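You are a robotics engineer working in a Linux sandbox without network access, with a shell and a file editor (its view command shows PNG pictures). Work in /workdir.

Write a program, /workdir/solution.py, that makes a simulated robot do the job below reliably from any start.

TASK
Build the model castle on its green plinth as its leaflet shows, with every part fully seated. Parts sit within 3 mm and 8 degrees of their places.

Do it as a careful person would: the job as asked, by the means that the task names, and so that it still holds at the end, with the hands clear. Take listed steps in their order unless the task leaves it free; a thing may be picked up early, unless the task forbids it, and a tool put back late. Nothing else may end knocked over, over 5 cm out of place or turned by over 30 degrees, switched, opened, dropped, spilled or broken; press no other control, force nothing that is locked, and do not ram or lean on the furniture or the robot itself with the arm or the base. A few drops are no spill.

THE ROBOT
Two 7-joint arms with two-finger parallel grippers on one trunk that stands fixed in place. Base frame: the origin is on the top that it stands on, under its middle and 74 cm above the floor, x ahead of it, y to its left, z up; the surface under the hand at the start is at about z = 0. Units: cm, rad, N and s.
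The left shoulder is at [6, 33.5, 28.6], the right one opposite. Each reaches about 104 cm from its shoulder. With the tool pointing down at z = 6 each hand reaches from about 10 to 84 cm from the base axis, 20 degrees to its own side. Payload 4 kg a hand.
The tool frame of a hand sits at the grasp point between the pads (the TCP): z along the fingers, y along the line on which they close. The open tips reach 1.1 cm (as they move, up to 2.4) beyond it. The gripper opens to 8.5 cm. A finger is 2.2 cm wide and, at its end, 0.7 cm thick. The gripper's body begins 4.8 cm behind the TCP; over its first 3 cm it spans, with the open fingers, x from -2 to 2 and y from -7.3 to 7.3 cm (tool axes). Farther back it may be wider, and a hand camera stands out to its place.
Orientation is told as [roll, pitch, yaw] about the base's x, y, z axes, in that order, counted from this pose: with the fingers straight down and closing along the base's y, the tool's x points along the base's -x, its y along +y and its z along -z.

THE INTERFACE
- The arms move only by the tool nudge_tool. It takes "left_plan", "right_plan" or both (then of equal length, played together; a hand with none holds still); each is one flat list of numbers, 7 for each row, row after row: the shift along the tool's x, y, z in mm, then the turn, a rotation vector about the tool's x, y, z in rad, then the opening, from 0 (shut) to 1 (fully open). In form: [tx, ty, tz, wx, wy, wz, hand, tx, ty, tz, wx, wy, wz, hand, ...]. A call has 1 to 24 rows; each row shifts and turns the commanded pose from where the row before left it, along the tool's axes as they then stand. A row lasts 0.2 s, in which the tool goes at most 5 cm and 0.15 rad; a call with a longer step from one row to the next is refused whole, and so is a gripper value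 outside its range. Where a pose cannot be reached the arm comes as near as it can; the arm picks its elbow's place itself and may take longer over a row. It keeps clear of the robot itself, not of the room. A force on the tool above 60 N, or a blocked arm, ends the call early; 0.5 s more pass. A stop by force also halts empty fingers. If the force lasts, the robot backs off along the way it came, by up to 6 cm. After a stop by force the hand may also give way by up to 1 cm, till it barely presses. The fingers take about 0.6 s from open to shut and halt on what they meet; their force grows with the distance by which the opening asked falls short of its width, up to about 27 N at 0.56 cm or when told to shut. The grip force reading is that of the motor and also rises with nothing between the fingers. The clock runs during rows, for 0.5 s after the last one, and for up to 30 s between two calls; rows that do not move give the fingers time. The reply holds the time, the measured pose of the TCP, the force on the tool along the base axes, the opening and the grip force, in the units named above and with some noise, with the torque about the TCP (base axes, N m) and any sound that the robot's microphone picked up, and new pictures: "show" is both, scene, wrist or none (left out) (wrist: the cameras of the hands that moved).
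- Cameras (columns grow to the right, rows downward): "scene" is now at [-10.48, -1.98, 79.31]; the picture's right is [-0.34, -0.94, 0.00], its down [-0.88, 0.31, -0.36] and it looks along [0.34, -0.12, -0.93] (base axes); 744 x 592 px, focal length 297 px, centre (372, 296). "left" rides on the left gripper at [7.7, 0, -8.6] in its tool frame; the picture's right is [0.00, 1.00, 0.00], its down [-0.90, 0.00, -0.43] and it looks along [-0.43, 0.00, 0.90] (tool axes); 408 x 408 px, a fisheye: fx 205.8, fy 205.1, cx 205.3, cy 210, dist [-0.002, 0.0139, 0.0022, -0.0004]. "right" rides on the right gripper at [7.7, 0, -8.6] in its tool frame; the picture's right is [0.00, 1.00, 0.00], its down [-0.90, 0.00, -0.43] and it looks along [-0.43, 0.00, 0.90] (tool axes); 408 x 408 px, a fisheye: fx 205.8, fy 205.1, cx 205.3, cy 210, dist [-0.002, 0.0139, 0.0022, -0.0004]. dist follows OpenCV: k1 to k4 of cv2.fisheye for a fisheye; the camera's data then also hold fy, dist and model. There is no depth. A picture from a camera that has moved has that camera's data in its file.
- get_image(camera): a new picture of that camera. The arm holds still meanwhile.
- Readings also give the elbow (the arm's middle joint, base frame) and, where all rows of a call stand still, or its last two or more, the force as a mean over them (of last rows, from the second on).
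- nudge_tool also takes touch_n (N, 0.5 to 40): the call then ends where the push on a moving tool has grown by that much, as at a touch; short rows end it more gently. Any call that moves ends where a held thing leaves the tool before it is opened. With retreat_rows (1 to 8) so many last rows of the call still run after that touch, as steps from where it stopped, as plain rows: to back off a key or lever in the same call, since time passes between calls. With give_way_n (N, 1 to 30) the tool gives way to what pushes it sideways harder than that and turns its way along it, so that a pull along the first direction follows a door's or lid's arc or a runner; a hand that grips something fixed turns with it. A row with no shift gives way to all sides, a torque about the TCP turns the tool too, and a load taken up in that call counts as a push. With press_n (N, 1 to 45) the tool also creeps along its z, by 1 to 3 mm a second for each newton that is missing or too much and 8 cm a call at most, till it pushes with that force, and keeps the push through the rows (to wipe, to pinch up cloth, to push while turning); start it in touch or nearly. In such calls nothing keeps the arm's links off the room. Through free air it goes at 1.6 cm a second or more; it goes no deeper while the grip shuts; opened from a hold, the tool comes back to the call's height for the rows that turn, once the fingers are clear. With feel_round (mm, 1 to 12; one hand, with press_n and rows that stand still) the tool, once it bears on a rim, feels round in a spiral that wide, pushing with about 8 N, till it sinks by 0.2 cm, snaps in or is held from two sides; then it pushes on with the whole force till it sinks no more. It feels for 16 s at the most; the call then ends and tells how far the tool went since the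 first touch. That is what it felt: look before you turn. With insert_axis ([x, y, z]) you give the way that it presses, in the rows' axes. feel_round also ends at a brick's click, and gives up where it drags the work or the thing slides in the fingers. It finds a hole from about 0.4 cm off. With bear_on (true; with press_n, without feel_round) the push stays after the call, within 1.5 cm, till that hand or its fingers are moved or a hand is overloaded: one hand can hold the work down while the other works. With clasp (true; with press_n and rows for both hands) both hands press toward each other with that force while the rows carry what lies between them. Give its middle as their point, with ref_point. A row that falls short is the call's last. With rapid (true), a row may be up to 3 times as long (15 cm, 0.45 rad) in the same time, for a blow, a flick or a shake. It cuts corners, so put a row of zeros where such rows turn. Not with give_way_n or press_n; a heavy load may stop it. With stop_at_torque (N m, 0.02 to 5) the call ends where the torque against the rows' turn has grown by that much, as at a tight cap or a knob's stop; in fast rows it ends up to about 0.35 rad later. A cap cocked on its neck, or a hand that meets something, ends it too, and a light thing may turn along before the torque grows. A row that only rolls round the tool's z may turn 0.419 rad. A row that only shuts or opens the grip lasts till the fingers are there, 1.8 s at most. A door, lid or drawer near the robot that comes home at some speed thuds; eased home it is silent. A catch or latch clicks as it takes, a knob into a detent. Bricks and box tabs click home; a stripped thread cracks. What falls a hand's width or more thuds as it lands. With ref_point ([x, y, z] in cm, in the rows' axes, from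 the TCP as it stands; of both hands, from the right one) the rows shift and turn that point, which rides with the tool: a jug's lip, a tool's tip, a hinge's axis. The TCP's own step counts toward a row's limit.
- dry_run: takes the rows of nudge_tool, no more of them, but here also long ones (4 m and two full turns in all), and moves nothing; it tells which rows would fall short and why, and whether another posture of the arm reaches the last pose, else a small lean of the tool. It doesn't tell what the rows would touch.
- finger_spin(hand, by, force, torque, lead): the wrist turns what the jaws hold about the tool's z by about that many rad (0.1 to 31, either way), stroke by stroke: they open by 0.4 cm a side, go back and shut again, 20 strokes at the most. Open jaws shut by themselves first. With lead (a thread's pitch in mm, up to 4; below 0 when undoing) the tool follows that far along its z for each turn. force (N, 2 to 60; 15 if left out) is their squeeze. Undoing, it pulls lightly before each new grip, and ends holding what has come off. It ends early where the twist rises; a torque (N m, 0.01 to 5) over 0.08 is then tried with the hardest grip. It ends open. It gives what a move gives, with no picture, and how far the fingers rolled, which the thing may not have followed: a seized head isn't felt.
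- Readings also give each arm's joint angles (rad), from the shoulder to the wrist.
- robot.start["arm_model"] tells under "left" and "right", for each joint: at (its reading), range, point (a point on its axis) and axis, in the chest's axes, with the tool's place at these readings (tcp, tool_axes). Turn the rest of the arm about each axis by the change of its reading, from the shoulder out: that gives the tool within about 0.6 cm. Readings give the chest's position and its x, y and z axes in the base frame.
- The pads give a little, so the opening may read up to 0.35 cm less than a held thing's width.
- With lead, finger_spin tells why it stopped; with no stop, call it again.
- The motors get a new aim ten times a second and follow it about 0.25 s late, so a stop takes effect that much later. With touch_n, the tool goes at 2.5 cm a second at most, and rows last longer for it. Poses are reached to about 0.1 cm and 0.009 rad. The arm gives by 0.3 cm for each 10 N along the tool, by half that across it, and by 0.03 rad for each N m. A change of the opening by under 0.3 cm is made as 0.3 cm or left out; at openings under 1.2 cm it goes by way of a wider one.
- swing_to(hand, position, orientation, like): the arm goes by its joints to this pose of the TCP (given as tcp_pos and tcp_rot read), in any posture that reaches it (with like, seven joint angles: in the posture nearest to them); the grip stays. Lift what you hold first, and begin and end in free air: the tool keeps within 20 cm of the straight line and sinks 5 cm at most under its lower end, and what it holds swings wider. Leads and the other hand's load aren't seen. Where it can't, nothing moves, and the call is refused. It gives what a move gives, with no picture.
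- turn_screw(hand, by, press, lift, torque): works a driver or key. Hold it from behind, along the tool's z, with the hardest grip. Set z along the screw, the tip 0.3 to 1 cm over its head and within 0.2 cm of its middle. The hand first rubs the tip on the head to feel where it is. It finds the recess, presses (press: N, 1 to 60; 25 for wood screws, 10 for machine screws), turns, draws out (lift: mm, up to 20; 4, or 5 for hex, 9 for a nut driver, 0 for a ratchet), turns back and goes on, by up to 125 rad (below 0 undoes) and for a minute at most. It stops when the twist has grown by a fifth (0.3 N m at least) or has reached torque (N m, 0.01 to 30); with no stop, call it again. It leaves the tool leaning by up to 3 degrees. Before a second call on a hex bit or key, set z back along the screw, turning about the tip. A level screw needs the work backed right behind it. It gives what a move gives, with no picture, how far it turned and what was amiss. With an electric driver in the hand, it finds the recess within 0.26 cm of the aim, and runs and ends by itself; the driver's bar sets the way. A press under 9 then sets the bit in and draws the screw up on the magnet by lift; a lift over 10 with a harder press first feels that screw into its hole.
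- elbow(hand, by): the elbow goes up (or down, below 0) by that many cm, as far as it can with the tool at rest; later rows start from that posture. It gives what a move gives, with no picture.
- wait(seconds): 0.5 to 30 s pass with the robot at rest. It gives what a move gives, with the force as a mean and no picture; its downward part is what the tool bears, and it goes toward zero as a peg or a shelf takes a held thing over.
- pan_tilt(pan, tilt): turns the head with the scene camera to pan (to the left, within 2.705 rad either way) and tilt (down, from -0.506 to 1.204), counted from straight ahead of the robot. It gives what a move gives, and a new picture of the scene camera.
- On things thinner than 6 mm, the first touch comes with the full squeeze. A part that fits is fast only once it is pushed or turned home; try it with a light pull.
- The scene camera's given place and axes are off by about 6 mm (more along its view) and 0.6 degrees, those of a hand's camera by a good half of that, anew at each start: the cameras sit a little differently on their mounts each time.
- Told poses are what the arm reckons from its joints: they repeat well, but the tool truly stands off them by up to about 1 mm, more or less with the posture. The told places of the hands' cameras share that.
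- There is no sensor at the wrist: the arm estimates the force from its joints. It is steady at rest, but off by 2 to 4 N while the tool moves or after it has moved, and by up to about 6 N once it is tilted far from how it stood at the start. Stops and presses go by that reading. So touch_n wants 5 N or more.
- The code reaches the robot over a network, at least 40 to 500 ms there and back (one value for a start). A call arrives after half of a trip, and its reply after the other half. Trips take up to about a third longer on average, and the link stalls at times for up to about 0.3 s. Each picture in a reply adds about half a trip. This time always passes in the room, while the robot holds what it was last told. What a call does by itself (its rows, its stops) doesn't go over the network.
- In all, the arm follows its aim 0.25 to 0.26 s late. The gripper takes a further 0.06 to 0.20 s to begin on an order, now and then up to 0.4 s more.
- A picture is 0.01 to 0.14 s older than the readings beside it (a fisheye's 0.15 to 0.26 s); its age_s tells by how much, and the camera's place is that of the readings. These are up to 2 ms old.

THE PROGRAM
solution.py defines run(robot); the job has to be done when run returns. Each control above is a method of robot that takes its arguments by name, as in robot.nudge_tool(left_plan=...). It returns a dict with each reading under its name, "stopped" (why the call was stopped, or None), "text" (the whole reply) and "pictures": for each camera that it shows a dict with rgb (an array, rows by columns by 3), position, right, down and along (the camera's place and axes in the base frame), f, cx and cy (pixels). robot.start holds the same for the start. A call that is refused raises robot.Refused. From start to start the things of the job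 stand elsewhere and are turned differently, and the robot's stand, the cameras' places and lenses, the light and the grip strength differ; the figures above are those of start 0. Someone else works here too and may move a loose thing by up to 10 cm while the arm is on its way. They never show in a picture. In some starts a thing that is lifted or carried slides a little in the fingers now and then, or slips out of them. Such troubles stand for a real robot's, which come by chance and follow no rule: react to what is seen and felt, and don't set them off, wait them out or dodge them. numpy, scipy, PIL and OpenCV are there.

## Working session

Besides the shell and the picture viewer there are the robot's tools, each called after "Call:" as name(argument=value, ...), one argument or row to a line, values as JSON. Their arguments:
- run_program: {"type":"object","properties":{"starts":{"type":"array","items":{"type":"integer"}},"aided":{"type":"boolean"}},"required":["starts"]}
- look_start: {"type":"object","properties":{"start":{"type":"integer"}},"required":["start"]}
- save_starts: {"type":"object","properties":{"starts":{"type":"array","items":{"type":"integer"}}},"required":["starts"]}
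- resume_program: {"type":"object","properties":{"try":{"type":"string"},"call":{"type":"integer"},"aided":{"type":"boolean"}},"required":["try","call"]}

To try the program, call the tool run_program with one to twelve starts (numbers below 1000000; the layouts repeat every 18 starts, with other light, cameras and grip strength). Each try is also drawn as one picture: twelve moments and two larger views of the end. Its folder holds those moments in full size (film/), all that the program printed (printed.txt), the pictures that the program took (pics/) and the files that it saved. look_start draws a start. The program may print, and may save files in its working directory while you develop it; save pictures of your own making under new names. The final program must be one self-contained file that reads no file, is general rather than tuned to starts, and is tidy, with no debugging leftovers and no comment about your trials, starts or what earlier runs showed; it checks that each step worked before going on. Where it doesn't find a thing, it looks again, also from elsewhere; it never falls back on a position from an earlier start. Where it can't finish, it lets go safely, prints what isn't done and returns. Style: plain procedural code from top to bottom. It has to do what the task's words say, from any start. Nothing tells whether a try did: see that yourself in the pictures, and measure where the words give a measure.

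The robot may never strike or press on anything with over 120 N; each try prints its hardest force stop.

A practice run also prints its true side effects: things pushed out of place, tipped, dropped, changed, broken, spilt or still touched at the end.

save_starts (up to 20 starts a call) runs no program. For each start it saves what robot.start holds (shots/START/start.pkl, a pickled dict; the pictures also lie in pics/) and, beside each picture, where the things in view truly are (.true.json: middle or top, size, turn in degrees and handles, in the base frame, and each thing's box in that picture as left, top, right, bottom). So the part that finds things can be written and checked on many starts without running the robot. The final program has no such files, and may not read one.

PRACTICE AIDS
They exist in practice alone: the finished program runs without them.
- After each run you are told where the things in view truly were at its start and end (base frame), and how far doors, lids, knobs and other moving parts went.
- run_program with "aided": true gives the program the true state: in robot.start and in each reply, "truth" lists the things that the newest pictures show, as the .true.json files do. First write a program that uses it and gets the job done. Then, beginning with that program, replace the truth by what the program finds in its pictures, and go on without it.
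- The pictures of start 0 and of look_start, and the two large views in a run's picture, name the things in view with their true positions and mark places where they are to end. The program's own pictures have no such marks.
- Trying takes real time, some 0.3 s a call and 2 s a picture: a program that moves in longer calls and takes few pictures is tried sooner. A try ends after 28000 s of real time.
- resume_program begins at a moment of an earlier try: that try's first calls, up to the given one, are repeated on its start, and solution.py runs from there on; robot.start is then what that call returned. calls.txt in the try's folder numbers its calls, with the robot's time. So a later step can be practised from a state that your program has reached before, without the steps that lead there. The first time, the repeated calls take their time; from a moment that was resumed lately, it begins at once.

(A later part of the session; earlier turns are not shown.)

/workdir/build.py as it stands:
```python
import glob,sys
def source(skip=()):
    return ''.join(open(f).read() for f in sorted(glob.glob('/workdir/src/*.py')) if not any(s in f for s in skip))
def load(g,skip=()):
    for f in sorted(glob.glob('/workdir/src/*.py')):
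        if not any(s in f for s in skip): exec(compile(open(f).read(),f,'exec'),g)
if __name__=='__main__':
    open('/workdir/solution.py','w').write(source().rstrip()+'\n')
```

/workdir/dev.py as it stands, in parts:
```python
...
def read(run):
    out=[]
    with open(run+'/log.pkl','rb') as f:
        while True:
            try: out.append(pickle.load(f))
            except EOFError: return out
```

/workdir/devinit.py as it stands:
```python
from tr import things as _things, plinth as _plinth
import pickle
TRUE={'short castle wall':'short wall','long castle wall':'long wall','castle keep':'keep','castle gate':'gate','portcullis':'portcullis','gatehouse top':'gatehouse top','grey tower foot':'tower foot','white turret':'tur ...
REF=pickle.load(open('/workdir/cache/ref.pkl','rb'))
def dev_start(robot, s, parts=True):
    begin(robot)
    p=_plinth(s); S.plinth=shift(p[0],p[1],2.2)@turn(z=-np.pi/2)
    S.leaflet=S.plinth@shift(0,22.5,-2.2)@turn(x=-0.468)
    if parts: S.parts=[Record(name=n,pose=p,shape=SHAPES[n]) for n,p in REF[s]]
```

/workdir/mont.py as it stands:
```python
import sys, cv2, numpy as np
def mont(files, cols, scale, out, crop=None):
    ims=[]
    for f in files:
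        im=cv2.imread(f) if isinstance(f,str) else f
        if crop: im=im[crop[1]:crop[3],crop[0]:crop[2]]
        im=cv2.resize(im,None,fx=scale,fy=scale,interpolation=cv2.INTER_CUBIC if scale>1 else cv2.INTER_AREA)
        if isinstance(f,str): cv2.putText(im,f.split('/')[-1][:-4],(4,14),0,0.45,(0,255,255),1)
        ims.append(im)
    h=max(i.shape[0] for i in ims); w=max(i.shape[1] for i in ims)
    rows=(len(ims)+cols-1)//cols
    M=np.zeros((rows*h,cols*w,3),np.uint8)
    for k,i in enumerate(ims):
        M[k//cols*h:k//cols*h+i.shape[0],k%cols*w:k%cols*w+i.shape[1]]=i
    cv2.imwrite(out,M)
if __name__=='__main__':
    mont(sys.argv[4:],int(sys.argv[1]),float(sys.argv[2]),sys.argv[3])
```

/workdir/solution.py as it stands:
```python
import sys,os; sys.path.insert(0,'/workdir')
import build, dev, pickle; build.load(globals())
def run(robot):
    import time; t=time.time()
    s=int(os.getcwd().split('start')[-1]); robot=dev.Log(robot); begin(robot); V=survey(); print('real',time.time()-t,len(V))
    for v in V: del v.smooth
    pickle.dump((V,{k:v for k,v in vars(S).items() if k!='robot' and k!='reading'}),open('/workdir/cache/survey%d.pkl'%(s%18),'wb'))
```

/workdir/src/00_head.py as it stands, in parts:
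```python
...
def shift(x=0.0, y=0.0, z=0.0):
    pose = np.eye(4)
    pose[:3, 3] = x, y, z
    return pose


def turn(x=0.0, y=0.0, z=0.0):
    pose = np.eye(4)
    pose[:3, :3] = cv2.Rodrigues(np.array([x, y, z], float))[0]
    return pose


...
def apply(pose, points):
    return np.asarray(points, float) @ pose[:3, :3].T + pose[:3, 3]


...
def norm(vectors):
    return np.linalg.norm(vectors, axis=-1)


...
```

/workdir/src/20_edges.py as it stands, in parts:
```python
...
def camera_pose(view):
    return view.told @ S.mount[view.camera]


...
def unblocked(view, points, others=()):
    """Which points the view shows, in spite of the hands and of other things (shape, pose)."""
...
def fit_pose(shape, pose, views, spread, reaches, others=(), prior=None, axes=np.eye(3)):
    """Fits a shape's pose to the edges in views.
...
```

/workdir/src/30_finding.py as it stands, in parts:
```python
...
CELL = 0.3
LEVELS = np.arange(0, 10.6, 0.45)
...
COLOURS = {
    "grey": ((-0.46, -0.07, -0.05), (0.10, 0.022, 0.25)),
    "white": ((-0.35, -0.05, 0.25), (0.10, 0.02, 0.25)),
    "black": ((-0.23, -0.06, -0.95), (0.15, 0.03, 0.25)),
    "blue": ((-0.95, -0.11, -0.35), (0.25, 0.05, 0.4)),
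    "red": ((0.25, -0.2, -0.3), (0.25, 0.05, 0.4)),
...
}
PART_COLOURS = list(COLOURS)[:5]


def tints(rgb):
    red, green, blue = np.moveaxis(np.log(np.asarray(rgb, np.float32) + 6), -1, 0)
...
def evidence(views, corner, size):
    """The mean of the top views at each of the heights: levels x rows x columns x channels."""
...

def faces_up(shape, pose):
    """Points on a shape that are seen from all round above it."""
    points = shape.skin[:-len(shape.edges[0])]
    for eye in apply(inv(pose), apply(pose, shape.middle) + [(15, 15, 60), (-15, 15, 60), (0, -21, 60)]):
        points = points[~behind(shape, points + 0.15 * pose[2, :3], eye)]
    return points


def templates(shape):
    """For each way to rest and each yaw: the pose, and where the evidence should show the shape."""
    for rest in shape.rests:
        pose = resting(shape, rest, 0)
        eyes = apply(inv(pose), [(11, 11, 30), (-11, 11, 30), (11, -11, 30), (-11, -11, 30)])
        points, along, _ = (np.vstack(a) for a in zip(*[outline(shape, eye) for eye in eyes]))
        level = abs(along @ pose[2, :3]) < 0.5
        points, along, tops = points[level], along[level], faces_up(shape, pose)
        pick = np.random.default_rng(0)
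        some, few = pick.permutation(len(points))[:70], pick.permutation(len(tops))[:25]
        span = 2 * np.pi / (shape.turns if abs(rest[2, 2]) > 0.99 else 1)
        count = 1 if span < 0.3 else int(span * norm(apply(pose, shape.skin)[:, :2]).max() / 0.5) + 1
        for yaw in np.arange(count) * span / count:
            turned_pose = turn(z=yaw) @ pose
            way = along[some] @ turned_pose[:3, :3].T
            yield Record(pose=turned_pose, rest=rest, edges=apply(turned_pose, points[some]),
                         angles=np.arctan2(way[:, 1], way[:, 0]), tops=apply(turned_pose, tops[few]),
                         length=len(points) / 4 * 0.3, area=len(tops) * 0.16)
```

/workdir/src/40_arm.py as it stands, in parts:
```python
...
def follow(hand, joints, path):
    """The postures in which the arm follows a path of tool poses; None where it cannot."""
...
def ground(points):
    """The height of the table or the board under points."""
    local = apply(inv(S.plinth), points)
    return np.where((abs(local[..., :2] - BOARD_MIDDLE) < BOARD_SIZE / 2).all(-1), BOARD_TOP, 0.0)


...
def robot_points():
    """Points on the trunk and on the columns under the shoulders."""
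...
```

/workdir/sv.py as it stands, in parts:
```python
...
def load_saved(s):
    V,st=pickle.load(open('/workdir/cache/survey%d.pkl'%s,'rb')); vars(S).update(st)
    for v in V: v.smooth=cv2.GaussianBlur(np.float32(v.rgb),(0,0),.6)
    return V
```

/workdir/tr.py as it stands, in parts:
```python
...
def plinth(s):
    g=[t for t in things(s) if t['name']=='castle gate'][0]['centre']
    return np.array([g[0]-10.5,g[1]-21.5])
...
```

View /workdir/v/a.png

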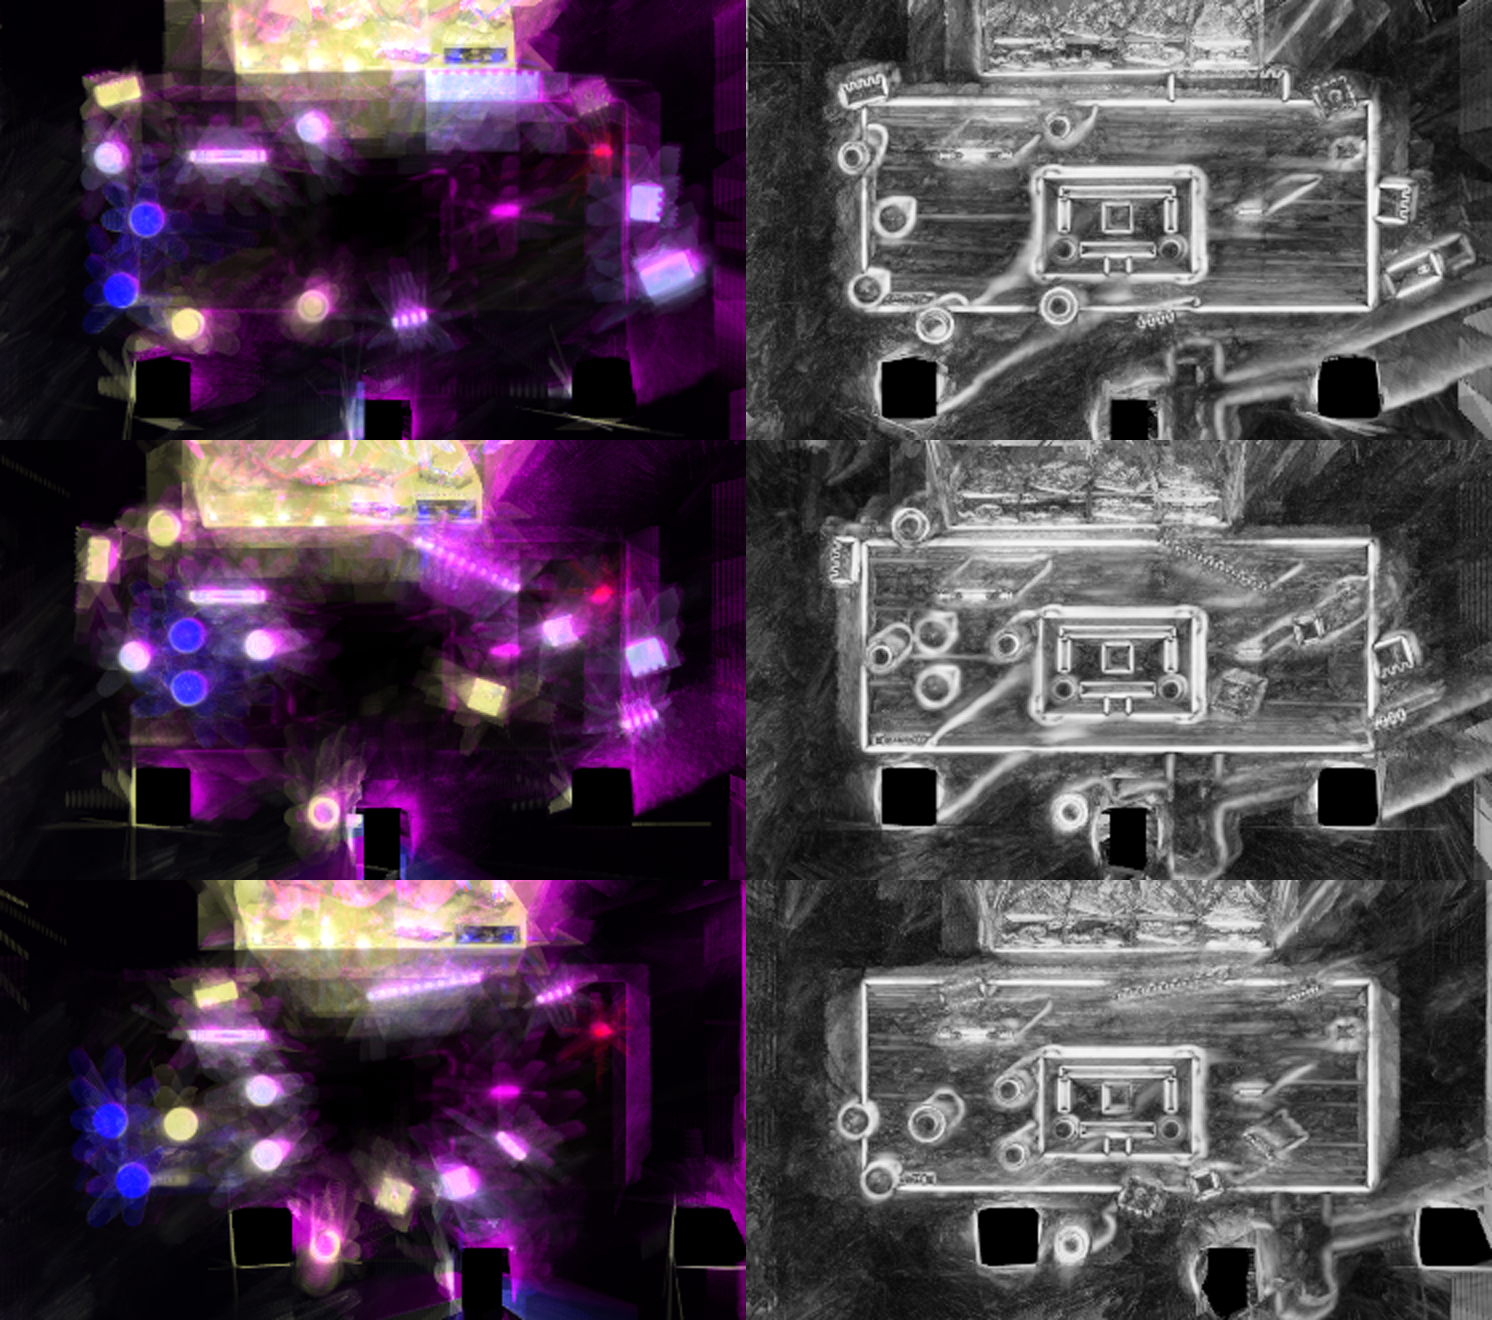

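```bash
cd /workdir && cat >> src/30_finding.py <<'E'


def open_ground(spots):
    """Which spots on the table are free of the robot and the leaflet."""
    u, v, _ = apply(inv(S.leaflet), spots * (1, 1, 0)).T
    near_robot = cKDTree(S.robot_points[S.robot_points[:, 2] < 4, :2]).query(spots[:, :2])[0] < 1
    return ~near_robot & ((abs(u) > LEAFLET.bounds[0, 1]) | (v < 0))


def candidates(names, views, corner, size):
    """Rough poses for the parts: where the evidence in a stretch of the table fits their templates best."""
    size = np.int32(np.array(size) / CELL)
    volume = evidence(views, corner, size)
    partly = volume[..., 2:].sum(-1)
    angles = np.arange(12) * np.pi / 6
    channels = [volume[..., 0] * np.cos(a) + volume[..., 1] * np.sin(a) for a in angles]
    channels += [(partly + volume[..., 2 + k]) / 2 for k in range(len(PART_COLOURS))]
    pad = 32
    table = np.pad(np.float32(channels), ((0, 0), (0, 0), (pad, pad), (pad, pad)))
    strides = np.array(table.strides[::-1]) // table.itemsize
    rows, columns = np.nonzero(ndimage.maximum_filter(partly[:17].max(0), 5) > 0.4)
    spots = np.c_[corner + np.c_[columns, rows] * CELL, np.zeros(len(rows))]
    free = open_ground(spots)
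    spots, cells = spots[free], ((columns + pad) * strides[0] + (rows + pad) * strides[1])[free]
    floor = ground(spots)
    table = table.ravel()

    def lookup(points, channel, where):
        steps = np.c_[np.round(points / (CELL, CELL, LEVELS[1])).astype(int), np.broadcast_to(channel, len(points))]
        return table[(steps @ strides)[:, None] + where].mean(0)

    found = []
    for name in names:
        shape, peaks = SHAPES[name], []
        colour = len(angles) + PART_COLOURS.index(shape.colour)
        for template in shape.templates:
            where = cells + np.round(floor / LEVELS[1]).astype(int) * strides[2]
            tops = lookup(template.tops, colour, where)
            likely = np.nonzero(tops > min(0.3, 0.7 * tops.max(initial=0)))[0]
            for lift in (0, 1):
                edges = lookup(template.edges, np.round(template.angles / np.pi * 12).astype(int) % 12,
                               where[likely] + lift * strides[2])
                scores = edges * template.length ** 0.25 + 0.5 * tops[likely] * template.area ** 0.25
                peaks += [(scores[k], spots[likely[k]] + UP * (floor[likely[k]] + lift * LEVELS[1]), template)
                          for k in np.argsort(-scores)[:25]]
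        kept = []
        for score, spot, template in sorted(peaks, key=lambda peak: -peak[0]):
            near = [c for c in kept if norm(c.spot - spot) < 3]
            if len(near) < 3 and not any(c.pose[:3, 2] @ template.pose[:3, 2] > 0.5 and c.rest is template.rest for c in near):
                kept.append(Record(name=name, shape=shape, spot=spot, rest=template.rest, rough=score,
                                   pose=shift(*spot) @ template.pose))
            if len(kept) == 16:
                break
        found += kept
    return found
E
cat > t1.py <<'E'
import build,time,sys; build.load(globals()); exec(open('sv.py').read())
for sh in SHAPES.values(): sh.templates=list(templates(sh))
def dist(sh,p,q):
    k=np.arange(sh.turns)*2*np.pi/sh.turns; C=sh.bounds[[0,1,2],CORNERS]
    return min(norm(apply(p@turn(z=a),C)-apply(q,C)).mean() for a in k)
for s in map(int,sys.argv[1:]):
    V=load_saved(s); t=time.time()
    C=candidates(SHAPES,V,S.plinth[:2,3]-(32,56),(66,112)); pickle.dump([{k:v for k,v in vars(c).items() if k!='shape'} for c in C],open('cache/cand%d.pkl'%s,'wb'))
    out=[]
    for n,p in REF[s]:
        d=[dist(c.shape,c.pose,p) for c in C if c.name==n]; k=int(np.argmin(d)); out.append('%s %d:%.1f'%(n[:7],k,d[k]))
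    print(s,round(time.time()-t),', '.join(out),flush=True)
E
export OMP_NUM_THREADS=1 OPENBLAS_NUM_THREADS=1; python3 t1.py 0 1 2 3 4 > o1 2>&1 & python3 t1.py 5 6 7 8 > o2 2>&1; wait; cat o1 o2
```

```text
/workdir/src/30_finding.py:132: RuntimeWarning: Mean of empty slice.
  return table[(steps @ strides)[:, None] + where].mean(0)
numpy/_core/_methods.py:136: RuntimeWarning: invalid value encountered in divide
  ret = um.true_divide(
Traceback (most recent call last):
  File "/workdir/t1.py", line 11, in <module>
    d=[dist(c.shape,c.pose,p) for c in C if c.name==n]; k=int(np.argmin(d)); out.append('%s %d:%.1f'%(n[:7],k,d[k]))
                                                              ~~~~~~~~~^^^
ValueError: attempt to get argmin of an empty sequence
/workdir/src/30_finding.py:132: RuntimeWarning: Mean of empty slice.
  return table[(steps @ strides)[:, None] + where].mean(0)
numpy/_core/_methods.py:136: RuntimeWarning: invalid value encountered in divide
  ret = um.true_divide(
Traceback (most recent call last):
  File "/workdir/t1.py", line 11, in <module>
    d=[dist(c.shape,c.pose,p) for c in C if c.name==n]; k=int(np.argmin(d)); out.append('%s %d:%.1f'%(n[:7],k,d[k]))
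                                                              ~~~~~~~~~^^^
ValueError: attempt to get argmin of an empty sequence
```

```bash
cd /workdir && python3 - <<'E'
s=open('src/30_finding.py').read()
a=s.index('def faces_up'); b=s.index('def templates')
s=s[:a]+'''def faces_up(shape, pose):
    """Points on a shape that are seen from above, one for each cell of the table."""
    points = (np.argwhere(ndimage.binary_erosion(shape.voxels)) - 0.5) * VOXEL + shape.bounds[:, 0]
    points = points[np.argsort(-apply(pose, points)[:, 2])]
    return points[np.unique(np.round(apply(pose, points)[:, :2] / CELL) @ (1, 1000), return_index=True)[1]]


'''+s[b:]
s=s.replace("area=len(tops) * 0.16","area=len(tops) * CELL ** 2")
s=s.replace("np.argwhere(ndimage.binary_erosion(shape.voxels))","np.argwhere(shape.voxels)")
open('src/30_finding.py','w').write(s)
E
export OMP_NUM_THREADS=1 OPENBLAS_NUM_THREADS=1; python3 t1.py 0 1 2 3 4 > o1 2>&1 & python3 t1.py 5 6 7 8 > o2 2>&1; wait; cat o1 o2 | cut -c1-400
```

```text
0 10 long wa 0:0.3, short w 1:0.3, short w 8:0.2, gate 0:0.3, portcul 6:0.1, gatehou 0:0.1, tower f 1:0.8, turret 1:0.5, roof 1:0.1, tower f 0:0.3, turret 0:0.6, roof 0:0.4, keep 0:0.2, battlem 6:0.7, flag 13:11.9
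1 10 long wa 0:0.4, short w 0:0.2, short w 2:0.3, gate 0:0.3, portcul 1:0.2, gatehou 5:0.2, tower f 3:1.1, turret 0:0.7, roof 1:0.2, tower f 1:0.3, turret 1:0.3, roof 0:1.0, keep 0:0.3, battlem 1:0.2, flag 14:29.2
2 10 long wa 0:0.2, short w 6:1.0, short w 0:0.5, gate 0:0.2, portcul 2:0.6, gatehou 4:2.7, tower f 1:1.0, turret 0:0.3, roof 0:0.5, tower f 0:0.2, turret 1:0.5, roof 1:0.9, keep 0:0.3, battlem 5:1.0, flag 12:9.7
3 10 long wa 0:0.2, short w 8:0.3, short w 0:0.3, gate 0:0.2, portcul 15:0.9, gatehou 0:0.2, tower f 1:1.1, turret 1:0.8, roof 0:0.5, tower f 0:0.2, turret 0:0.2, roof 1:0.2, keep 0:1.0, battlem 14:16.7, flag 8:6.8
4 9 long wa 0:0.2, short w 2:28.2, short w 9:0.0, gate 0:0.4, portcul 2:5.4, gatehou 5:0.2, tower f 1:0.4, turret 1:0.6, roof 0:0.4, tower f 0:0.3, turret 0:0.6, roof 1:0.4, keep 0:0.3, battlem 1:0.3, flag 12:7.3
5 10 long wa 0:0.2, short w 1:0.2, short w 0:0.3, gate 0:0.3, portcul 0:0.1, gatehou 7:0.3, tower f 1:0.7, turret 1:0.3, roof 1:0.6, tower f 0:0.5, turret 0:0.6, roof 0:0.4, keep 0:0.2, battlem 2:0.7, flag 14:6.2
6 10 long wa 2:0.2, short w 0:0.5, short w 8:0.9, gate 0:0.3, portcul 3:0.5, gatehou 0:0.4, tower f 0:0.4, turret 0:0.2, roof 0:0.4, tower f 1:0.1, turret 2:0.7, roof 1:0.3, keep 0:0.3, battlem 0:0.2, flag 0:8.0
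7 10 long wa 0:0.2, short w 5:0.3, short w 0:0.4, gate 0:0.3, portcul 4:0.9, gatehou 15:2.8, tower f 5:0.8, turret 1:0.3, roof 1:0.4, tower f 0:0.4, turret 0:0.4, roof 0:1.0, keep 1:0.2, battlem 2:12.0, flag 6:7.7
8 10 long wa 0:0.1, short w 3:0.3, short w 0:0.1, gate 0:0.3, portcul 3:0.1, gatehou 7:0.2, tower f 1:0.3, turret 0:0.3, roof 1:0.2, tower f 0:0.1, turret 2:0.1, roof 0:0.6, keep 0:0.2, battlem 5:0.8, flag 0:20.4
```

```bash
cd /workdir && python3 - <<'E'
s=open('src/30_finding.py').read()
s=s.replace('''PART_COLOURS = list(COLOURS)[:5]
''','''PART_COLOURS = list(COLOURS)[:5]
# How much a part of each colour may look like each of them, in glare or shade.
LOOKS = np.array([(1, 0.6, 0.7, 0, 0), (0.6, 1, 0.5, 0, 0), (0.3, 0, 1, 0, 0), (0, 0, 0, 1, 0), (0, 0, 0, 0, 1.5)])
''')
s=s.replace('''    channels += [(partly + volume[..., 2 + k]) / 2 for k in range(len(PART_COLOURS))]
''','''    channels += [volume[..., 2:] @ np.float32(looks) for looks in LOOKS]
''')
s=s.replace('''        pick = np.random.default_rng(0)
        some, few = pick.permutation(len(points))[:70], pick.permutation(len(tops))[:25]
''','''        pick = np.random.default_rng(0)
        some, few = pick.permutation(len(points))[:70], pick.permutation(len(tops))[:25]
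        around = apply(pose, pick.choice(tops, 2000)) + pick.normal(size=(2000, 3)) * (1, 1, 0)
        gap = cKDTree(apply(pose, shape.skin)[:, :2]).query(around[:, :2])[0]
        around = around[(gap > 0.5) & (gap < 1.2)][:30]
''')
s=s.replace("tops=apply(turned_pose, tops[few]),","tops=apply(turned_pose, tops[few]), around=apply(turn(z=yaw), around),")
s=s.replace('''                scores = edges * template.length ** 0.25 + 0.5 * tops[likely] * template.area ** 0.25
''','''                scores = edges * template.length ** 0.25 + WC * contrast * template.area ** WP
''')
s=s.replace('''            for lift in (0, 1):
''','''            contrast = tops[likely] - lookup(template.around, colour, where[likely])
            for lift in (0, 1):
''')
open('src/30_finding.py','w').write(s)
E
sed -i 's/^for sh in SHAPES.values(): sh.t/WC,WP=float(os.environ["WC"]),float(os.environ["WP"])\n&/' t1.py
export OMP_NUM_THREADS=1 OPENBLAS_NUM_THREADS=1 WC=1.5 WP=.1; python3 t1.py 0 1 2 3 4 > o1 2>&1 & python3 t1.py 5 6 7 8 > o2 2>&1; wait; cat o1 o2 | cut -c1-400
```

```text
0 11 long wa 0:0.3, short w 0:0.3, short w 7:0.2, gate 0:0.3, portcul 1:0.3, gatehou 0:0.1, tower f 1:0.8, turret 1:0.5, roof 0:0.1, tower f 0:0.3, turret 0:0.6, roof 1:0.4, keep 0:0.2, battlem 5:0.7, flag 0:0.4
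1 11 long wa 0:0.1, short w 0:0.2, short w 2:0.3, gate 0:0.3, portcul 0:0.5, gatehou 2:0.2, tower f 4:1.1, turret 0:0.7, roof 1:0.4, tower f 1:0.3, turret 1:0.4, roof 0:1.0, keep 0:0.3, battlem 0:0.2, flag 0:0.3
2 10 long wa 0:0.2, short w 9:4.1, short w 0:0.2, gate 0:0.2, portcul 0:0.6, gatehou 2:0.6, tower f 1:1.0, turret 0:0.3, roof 1:0.5, tower f 0:0.2, turret 1:0.5, roof 0:0.8, keep 0:0.3, battlem 3:1.1, flag 0:0.3
3 11 long wa 0:0.2, short w 3:0.3, short w 0:0.3, gate 0:0.2, portcul 1:0.9, gatehou 0:0.2, tower f 0:1.1, turret 1:0.8, roof 0:0.5, tower f 1:0.2, turret 0:0.2, roof 1:0.2, keep 0:1.0, battlem 2:17.7, flag 0:0.3
4 11 long wa 0:0.2, short w 12:0.9, short w 10:0.0, gate 0:0.3, portcul 1:0.6, gatehou 1:0.2, tower f 1:0.4, turret 1:0.6, roof 0:0.6, tower f 0:0.3, turret 0:0.6, roof 1:0.7, keep 0:0.4, battlem 1:0.3, flag 0:0.2
5 10 long wa 0:0.2, short w 2:0.2, short w 0:0.5, gate 0:0.3, portcul 0:0.4, gatehou 2:0.1, tower f 1:0.6, turret 1:0.3, roof 0:0.6, tower f 0:0.5, turret 0:0.6, roof 1:0.4, keep 0:0.2, battlem 2:0.7, flag 0:0.2
6 11 long wa 1:0.2, short w 0:0.5, short w 10:0.9, gate 0:0.3, portcul 0:0.5, gatehou 0:0.4, tower f 0:0.4, turret 0:0.2, roof 0:0.4, tower f 1:0.1, turret 2:0.7, roof 1:0.4, keep 0:0.3, battlem 0:0.2, flag 0:0.4
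7 10 long wa 0:0.2, short w 3:0.3, short w 0:0.4, gate 0:0.3, portcul 0:0.9, gatehou 2:0.9, tower f 4:0.9, turret 1:0.3, roof 1:0.4, tower f 0:0.4, turret 0:0.4, roof 0:1.0, keep 1:0.2, battlem 10:0.8, flag 0:0.2
8 11 long wa 0:0.1, short w 1:0.3, short w 0:0.1, gate 0:0.3, portcul 0:0.3, gatehou 1:0.2, tower f 1:0.3, turret 0:0.3, roof 1:0.2, tower f 0:0.1, turret 4:0.1, roof 0:0.6, keep 0:0.2, battlem 2:0.8, flag 0:0.3
```

```bash
cd /workdir && python3 - <<'E'
s=open('src/30_finding.py').read()
a=s.index('def candidates(')
s=s[:a]+'''def footings(spots):
    """How a part may stand at the spots: flat, or leaning off an edge of the board.

    Gives the lean and the spots that it may hold for, at the height of the part's underside.
    """
    yield np.eye(4), spots + UP * ground(spots)[:, None]
    local = apply(inv(S.plinth), spots)[:, :2] - BOARD_MIDDLE
    for out in np.array([(1, 0), (-1, 0), (0, 1), (0, -1)]):
        beyond = local @ out - abs(out @ BOARD_SIZE) / 2
        astride = (beyond > -0.3) & (beyond < 2.7) & (abs(local) < BOARD_SIZE / 2 + 2.7).all(1)
        yield turn(*0.28 * np.cross(UP, S.plinth[:3, :2] @ out)), spots[astride] + UP * 0.6


def evidence_table(views, corner, size):
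    """A function that looks up the evidence in a stretch of the table, and the spots there that show colour.

    Channels 0 to 11 are edges by direction; the parts' colours follow.
    """
    volume = evidence(views, corner, np.int32(np.array(size) / CELL))
    channels = [volume[..., 0] * np.cos(a) + volume[..., 1] * np.sin(a) for a in np.arange(12) * np.pi / 6]
    channels += [volume[..., 2:] @ np.float32(looks) for looks in LOOKS]
    table = np.pad(np.float32(channels), ((0, 0), (8, 8), (40, 40), (40, 40)))
    strides = np.array(table.strides[::-1]) // table.itemsize
    pitch, origin = np.array([CELL, CELL, LEVELS[1]]), np.array([*corner - 40 * CELL, -8 * LEVELS[1]])

    def lookup(points, channel, spots):
        steps = np.int32(np.round(points / pitch)) @ strides[:3] + channel * strides[3]
        cells = np.int32(np.round((spots - origin) / pitch)) @ strides[:3]
        return table.ravel().take(steps[:, None] + cells, mode="clip").mean(0)

    rows, columns = np.nonzero(ndimage.maximum_filter(volume[:17, ..., 2:].sum(-1).max(0), 5) > 0.4)
    spots = np.c_[corner + np.c_[columns, rows] * CELL, np.zeros(len(rows))]
    return lookup, spots[open_ground(spots)]


def candidates(name, lookup, spots, count):
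    """Rough poses for a part: where the evidence fits its templates best."""
    shape, peaks = SHAPES[name], []
    colour = 12 + PART_COLOURS.index(shape.colour)
    for lean, places in footings(spots):
        for template in shape.templates:
            tops = lookup(apply(lean, template.tops), colour, places)
            likely = tops > min(0.3, 0.7 * tops.max(initial=0))
            where = places[likely]
            contrast = tops[likely] - lookup(apply(lean, template.around), colour, where)
            edges = lookup(apply(lean, template.edges), np.int32(np.round(template.angles / np.pi * 12)) % 12, where)
            scores = edges * template.length ** 0.25 + WC * contrast * template.area ** WP
            peaks += [(scores[k], where[k], lean, template) for k in np.argsort(-scores)[:25]]
    kept = []
    for score, spot, lean, template in sorted(peaks, key=lambda peak: -peak[0]):
        near = [c for c in kept if norm(c.spot - spot) < 3.5]
        pose = shift(*spot) @ lean @ template.pose
        if len(near) < 3 and not any(c.pose[:3, 2] @ pose[:3, 2] > 0.5 for c in near):
            kept.append(Record(name=name, shape=shape, spot=spot, rough=score, pose=pose))
            if len(kept) == count:
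                break
    return kept
'''
open('src/30_finding.py','w').write(s)
s=open('t1.py').read()
s=s.replace("C=candidates(SHAPES,V,S.plinth[:2,3]-(32,56),(66,112));","lk,sp=evidence_table(V,S.plinth[:2,3]-(32,56),(66,112)); C=[c for n in SHAPES for c in candidates(n,lk,sp,16)];")
open('t1.py','w').write(s)
E
export OMP_NUM_THREADS=1 OPENBLAS_NUM_THREADS=1 WC=1.2 WP=.1; python3 t1.py 0 1 2 3 4 > o1 2>&1 & python3 t1.py 5 6 7 8 > o2 2>&1; wait; cat o1 o2 | cut -c1-400
```

```text
0 11 long wa 0:0.3, short w 0:0.3, short w 7:0.2, gate 0:0.3, portcul 4:0.1, gatehou 0:0.1, tower f 1:0.7, turret 1:0.3, roof 0:0.1, tower f 0:0.3, turret 0:0.4, roof 1:0.4, keep 0:0.2, battlem 7:0.4, flag 0:0.4
1 11 long wa 0:0.4, short w 0:0.2, short w 2:0.3, gate 0:0.3, portcul 1:0.5, gatehou 2:0.2, tower f 3:0.4, turret 0:0.4, roof 1:0.2, tower f 2:0.3, turret 1:0.3, roof 0:0.3, keep 0:0.3, battlem 0:0.2, flag 1:0.3
2 11 long wa 0:0.2, short w 2:0.2, short w 0:0.2, gate 0:0.2, portcul 0:0.4, gatehou 1:2.8, tower f 1:0.4, turret 0:0.3, roof 0:0.5, tower f 0:0.2, turret 1:0.3, roof 1:0.2, keep 0:0.3, battlem 4:1.1, flag 0:0.3
3 12 long wa 0:0.2, short w 3:0.3, short w 0:0.3, gate 0:0.2, portcul 1:0.5, gatehou 0:0.2, tower f 0:0.5, turret 1:0.5, roof 0:0.4, tower f 1:0.2, turret 0:0.2, roof 1:0.2, keep 0:1.0, battlem 1:17.7, flag 0:0.3
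4 11 long wa 0:0.2, short w 2:0.2, short w 10:0.0, gate 0:0.4, portcul 1:0.1, gatehou 1:0.2, tower f 1:0.4, turret 1:0.5, roof 0:0.4, tower f 0:0.3, turret 0:0.3, roof 1:0.4, keep 0:0.4, battlem 1:0.3, flag 0:0.2
5 11 long wa 0:0.2, short w 0:0.2, short w 1:0.3, gate 0:0.3, portcul 0:0.1, gatehou 2:0.1, tower f 1:0.4, turret 1:0.3, roof 1:0.8, tower f 0:0.5, turret 0:0.4, roof 0:0.4, keep 0:0.2, battlem 2:0.9, flag 0:0.2
6 11 long wa 0:0.2, short w 0:0.5, short w 10:0.3, gate 0:0.3, portcul 0:0.5, gatehou 0:0.4, tower f 0:0.4, turret 0:0.2, roof 0:0.4, tower f 1:0.1, turret 2:0.4, roof 1:0.4, keep 0:0.3, battlem 0:0.2, flag 0:0.4
7 11 long wa 0:0.2, short w 3:0.3, short w 0:0.4, gate 0:0.3, portcul 1:0.5, gatehou 3:0.3, tower f 3:0.5, turret 1:0.3, roof 1:0.4, tower f 0:0.4, turret 0:0.4, roof 0:0.3, keep 1:0.2, battlem 9:0.4, flag 0:0.2
8 11 long wa 0:0.1, short w 1:0.3, short w 0:0.1, gate 0:0.3, portcul 1:0.3, gatehou 1:0.2, tower f 1:0.3, turret 0:0.3, roof 1:0.2, tower f 0:0.1, turret 3:0.1, roof 0:0.3, keep 0:0.2, battlem 2:0.3, flag 0:0.3
```

```bash
cd /workdir && cat >> src/30_finding.py <<'E'


def nearest_views(views, point, count):
    """The views that show a point best."""
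    clear = [v for v in views if unblocked(v, point + np.array([2 * UP, -2 * UP])).all()]
    return sorted(clear, key=lambda view: norm(camera_pose(view)[:3, 3] - point))[:count]


def centre(part):
    return apply(part.pose, part.shape.middle)


def hovering(shape, pose):
    """How far a shape is above the table or the board; below 0 in it."""
    points = apply(pose, shape.skin)
    return (points[:, 2] - ground(points)).min()


def examine(part, views, lookup):
    """Fits a candidate to the views and rates it."""
    views = nearest_views(views, centre(part), 7)
    fit = fit_pose(part.shape, part.pose, views, (0.4, 0.4, 0.2, 0.1, 0.1, 0.2), (5, 4, 3, 2))
    part.pose, part.support = fit.pose, fit.support
    tops, around = (apply(part.pose, points) for points in (part.template.own_tops, part.template.own_around))
    colour, origin = 12 + PART_COLOURS.index(part.shape.colour), np.zeros((1, 3))
    part.inside, part.outside = lookup(tops, colour, origin)[0], lookup(around, colour, origin)[0]
    part.cols = [lookup(tops, 12 + k, origin)[0] for k in range(3)]
    part.length, part.area, part.hover = part.template.length, part.template.area, hovering(part.shape, part.pose)
E
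python3 - <<'E'
s=open('/workdir/src/30_finding.py').read()
s=s.replace("around=apply(turn(z=yaw), around),","around=apply(turn(z=yaw), around),\n own_tops=tops[few], own_around=apply(inv(pose), around),")
s=s.replace("rough=score, pose=pose)","rough=score, pose=pose, template=template)")
open('/workdir/src/30_finding.py','w').write(s)
E
cat > t1.py <<'E'
import build,time,sys; build.load(globals()); exec(open('sv.py').read())
WC,WP=1.2,.1
for sh in SHAPES.values(): sh.templates=list(templates(sh))
def dist(sh,p,q):
    k=np.arange(sh.turns)*2*np.pi/sh.turns; C=sh.bounds[[0,1,2],CORNERS]
    return min(norm(apply(p@turn(z=a),C)-apply(q,C)).mean() for a in k)
for s in map(int,sys.argv[1:]):
    V=load_saved(s); t=time.time()
    lk,sp=evidence_table(V,S.plinth[:2,3]-(32,56),(66,112)); C=[c for n in SHAPES for c in candidates(n,lk,sp,16)]
    for c in C:
        examine(c,V,lk); c.d=min(dist(c.shape,c.pose,p) for n,p in REF[s] if n==c.name)
        c.at=min([(norm(centre(c)-apply(p,SHAPES[n].middle)),k) for k,(n,p) in enumerate(REF[s])])
    pickle.dump([{k:v for k,v in vars(c).items() if k not in('shape','template')} for c in C],open('cache/cand%d.pkl'%s,'wb'))
    print(s,round(time.time()-t),flush=True)
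E
export OMP_NUM_THREADS=1 OPENBLAS_NUM_THREADS=1; python3 t1.py 0 1 2 3 4 > o1 2>&1 & python3 t1.py 5 6 7 8 > o2 2>&1; wait; cat o1 o2 | cut -c1-400
cat > t2.py <<'E'
import pickle,numpy as np,cv2
C=[c for s in range(9) for c in pickle.load(open('cache/cand%d.pkl'%s,'rb'))]
names=list(dict.fromkeys(c['name'] for c in C)); M=np.full((900,1600,3),255,np.uint8)
for k,n in enumerate(names):
    o=np.array([k%4*400,k//4*300]); cv2.rectangle(M,tuple(o),tuple(o+(399,299)),(0,0,0)); cv2.putText(M,n,tuple(o+(5,15)),0,.5,(0,0,0))
    for c in C:
        if c['name']==n: cv2.circle(M,tuple((o+(c['support']/.7*400,270-(c['inside']-c['outside'])*270)).astype(int)),3,(0,170,0) if c['d']<.5 else (0,160,255) if c['at'][0]<2 and c['d']<1.2 else (255,0,0) if c['at'][0]<2 else (0,0,255),-1)
cv2.imwrite('v/a.png',M)
E
python3 t2.py
```

```text
0 28
1 29
2 29
3 29
4 28
5 28
6 29
7 30
8 29
```

View /workdir/v/a.png

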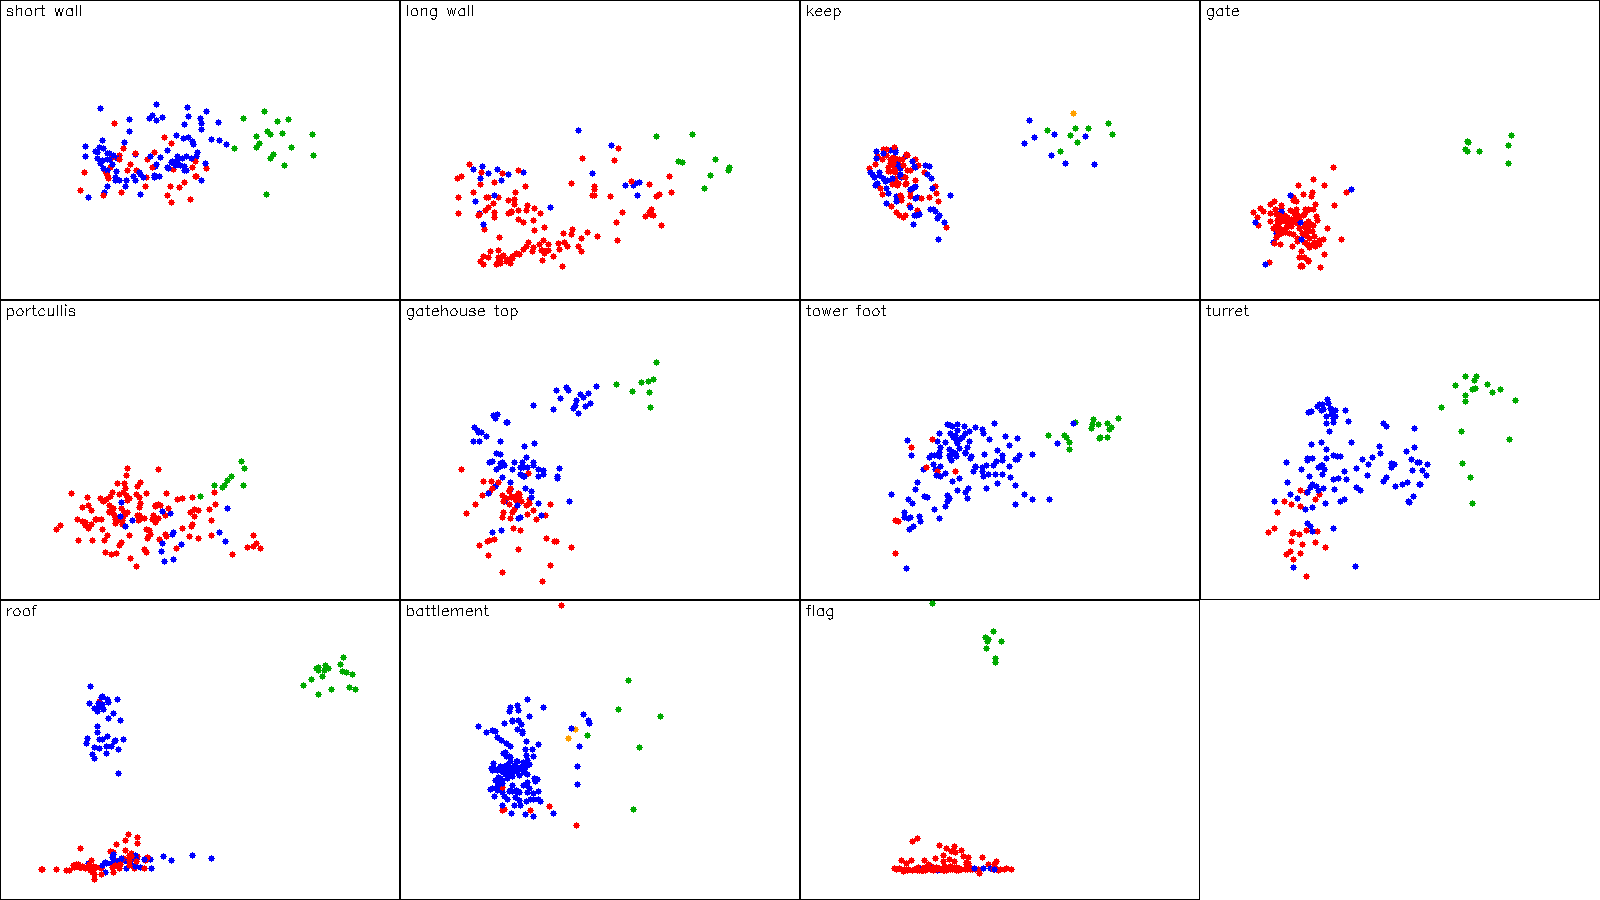

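```bash
cd /workdir && python3 - <<'E'
import pickle
N=pickle.load(open('runs/010_start4/notes.pkl','rb')); print(type(N), len(N)); print(N[:3] if isinstance(N,list) else list(N.items())[:2])
E
ls runs/010_start4/pics/*.png | wc -l; ls runs/004_start4/pics/*.png | xargs -n1 basename | tr '\n' ' '
```

```text
<class 'list'> 12
[('short wall', 'right', 16, array([[-1.0000000e+00,  0.0000000e+00,  1.2246468e-16,  3.2030000e+01],
       [ 0.0000000e+00,  1.0000000e+00,  0.0000000e+00,  3.4900000e+00],
       [-1.2246468e-16,  0.0000000e+00, -1.0000000e+00,  7.1800000e+00],
       [ 0.0000000e+00,  0.0000000e+00,  0.0000000e+00,  1.0000000e+00]]), array([[-1.00000000e+00,  0.00000000e+00, -1.22464680e-16,
         5.71168077e-16],
       [ 0.00000000e+00,  1.00000000e+00,  0.00000000e+00,
         0.00000000e+00],
       [ 1.22464680e-16,  0.00000000e+00, -1.00000000e+00,
         4.66394128e+00],
       [ 0.00000000e+00,  0.00000000e+00,  0.00000000e+00,
         1.00000000e+00]]), array([[ 1. ,  0. ,  0. , 32.1],
       [ 0. ,  1. ,  0. ,  3.5],
       [ 0. ,  0. ,  1. ,  1.7],
       [ 0. ,  0. ,  0. ,  1. ]])), ('short wall', 'right', 41, array([[ 9.99993046e-01, -3.59562967e-03, -9.89210958e-04,
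         3.21700000e+01],
       [-3.59264406e-03, -9.99989036e-01,  3.00356877e-03,
         1.96800000e+01],
       [-9.99999833e-04, -2.99999400e-03, -9.99995000e-01,
         7.26000000e+00],
       [ 0.00000000e+00,  0.00000000e+00,  0.00000000e+00,
         1.00000000e+00]]), array([[ 1.00000000e+00, -1.22464680e-16, -1.22464680e-16,
         5.71168077e-16],
       [-1.22464680e-16, -1.00000000e+00,  0.00000000e+00,
         0.00000000e+00],
       [-1.22464680e-16,  1.49975978e-32, -1.00000000e+00,
         4.66394128e+00],
       [ 0.00000000e+00,  0.00000000e+00,  0.00000000e+00,
         1.00000000e+00]]), array([[ 1. ,  0. ,  0. , 32.1],
       [ 0. ,  1. ,  0. , 19.5],
       [ 0. ,  0. ,  1. ,  1.7],
       [ 0. ,  0. ,  0. ,  1. ]])), ('long wall', 'right', 66, array([[ 1.20366750e-03,  9.99999276e-01,  3.61101333e-06,
         3.56000000e+01],
       [ 9.99994776e-01, -1.20367291e-03,  2.99999333e-03,
         1.15200000e+01],
       [ 2.99999550e-03,  0.00000000e+00, -9.99995500e-01,
         7.15000000e+00],
       [ 0.00000000e+00,  0.00000000e+00,  0.00000000e+00,
         1.00000000e+00]]), array([[-1.00000000e+00,  0.00000000e+00, -1.22464680e-16,
         5.71168077e-16],
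       [ 0.00000000e+00,  1.00000000e+00,  0.00000000e+00,
         0.00000000e+00],
       [ 1.22464680e-16,  0.00000000e+00, -1.00000000e+00,
         4.66394128e+00],
       [ 0.00000000e+00,  0.00000000e+00,  0.00000000e+00,
         1.00000000e+00]]), array([[ 6.123234e-17,  1.000000e+00,  0.000000e+00,  3.560000e+01],
       [-1.000000e+00,  6.123234e-17,  0.000000e+00,  1.150000e+01],
       [ 0.000000e+00,  0.000000e+00,  1.000000e+00,  1.700000e+00],
       [ 0.000000e+00,  0.000000e+00,  0.000000e+00,  1.000000e+00]]))]
101
000_left.png 000_right.png 000_scene.png 004_right.png 008_right.png 012_left.png 014_left.png 017_left.png 019_left.png 021_left.png 036_right.png 040_right.png 044_left.png 046_left.png 049_left.png 051_left.png 053_left.png 065_right.png 069_right.png 073_left.png 075_left.png 078_left.png 080_left.png 082_left.png 093_right.png 098_right.png 102_left.png 104_left.png 106_left.png 109_left.png 111_left.png 122_right.png 127_right.png 130_left.png 132_left.png 135_left.png 137_left.png 139_left.png 149_right.png 154_right.png 157_left.png 160_left.png 162_left.png 164_left.png 166_left.png 177_left.png 181_left.png 184_right.png 187_right.png 189_right.png 191_right.png 193_right.png 203_left.png 207_left.png 210_right.png 213_right.png 215_right.png 217_right.png 219_right.png 229_left.png 234_left.png 237_right.png 239_right.png 241_right.png 243_right.png 246_right.png 256_left.png 260_left.png 263_right.png 265_right.png 267_right.png 269_right.png 272_right.png 281_left.png 286_left.png 289_right.png 291_right.png 293_right.png 295_right.png 297_right.png 
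```

```bash
cd /workdir && P=runs/004_start4/pics; python3 mont.py 4 0.95 v/a.png $P/102_left.png $P/104_left.png $P/106_left.png $P/109_left.png $P/130_left.png $P/132_left.png $P/135_left.png $P/137_left.png $P/157_left.png $P/160_left.png $P/162_left.png $P/164_left.png $P/073_left.png $P/075_left.png $P/093_right.png $P/149_right.png
```

```text
(no output)
```

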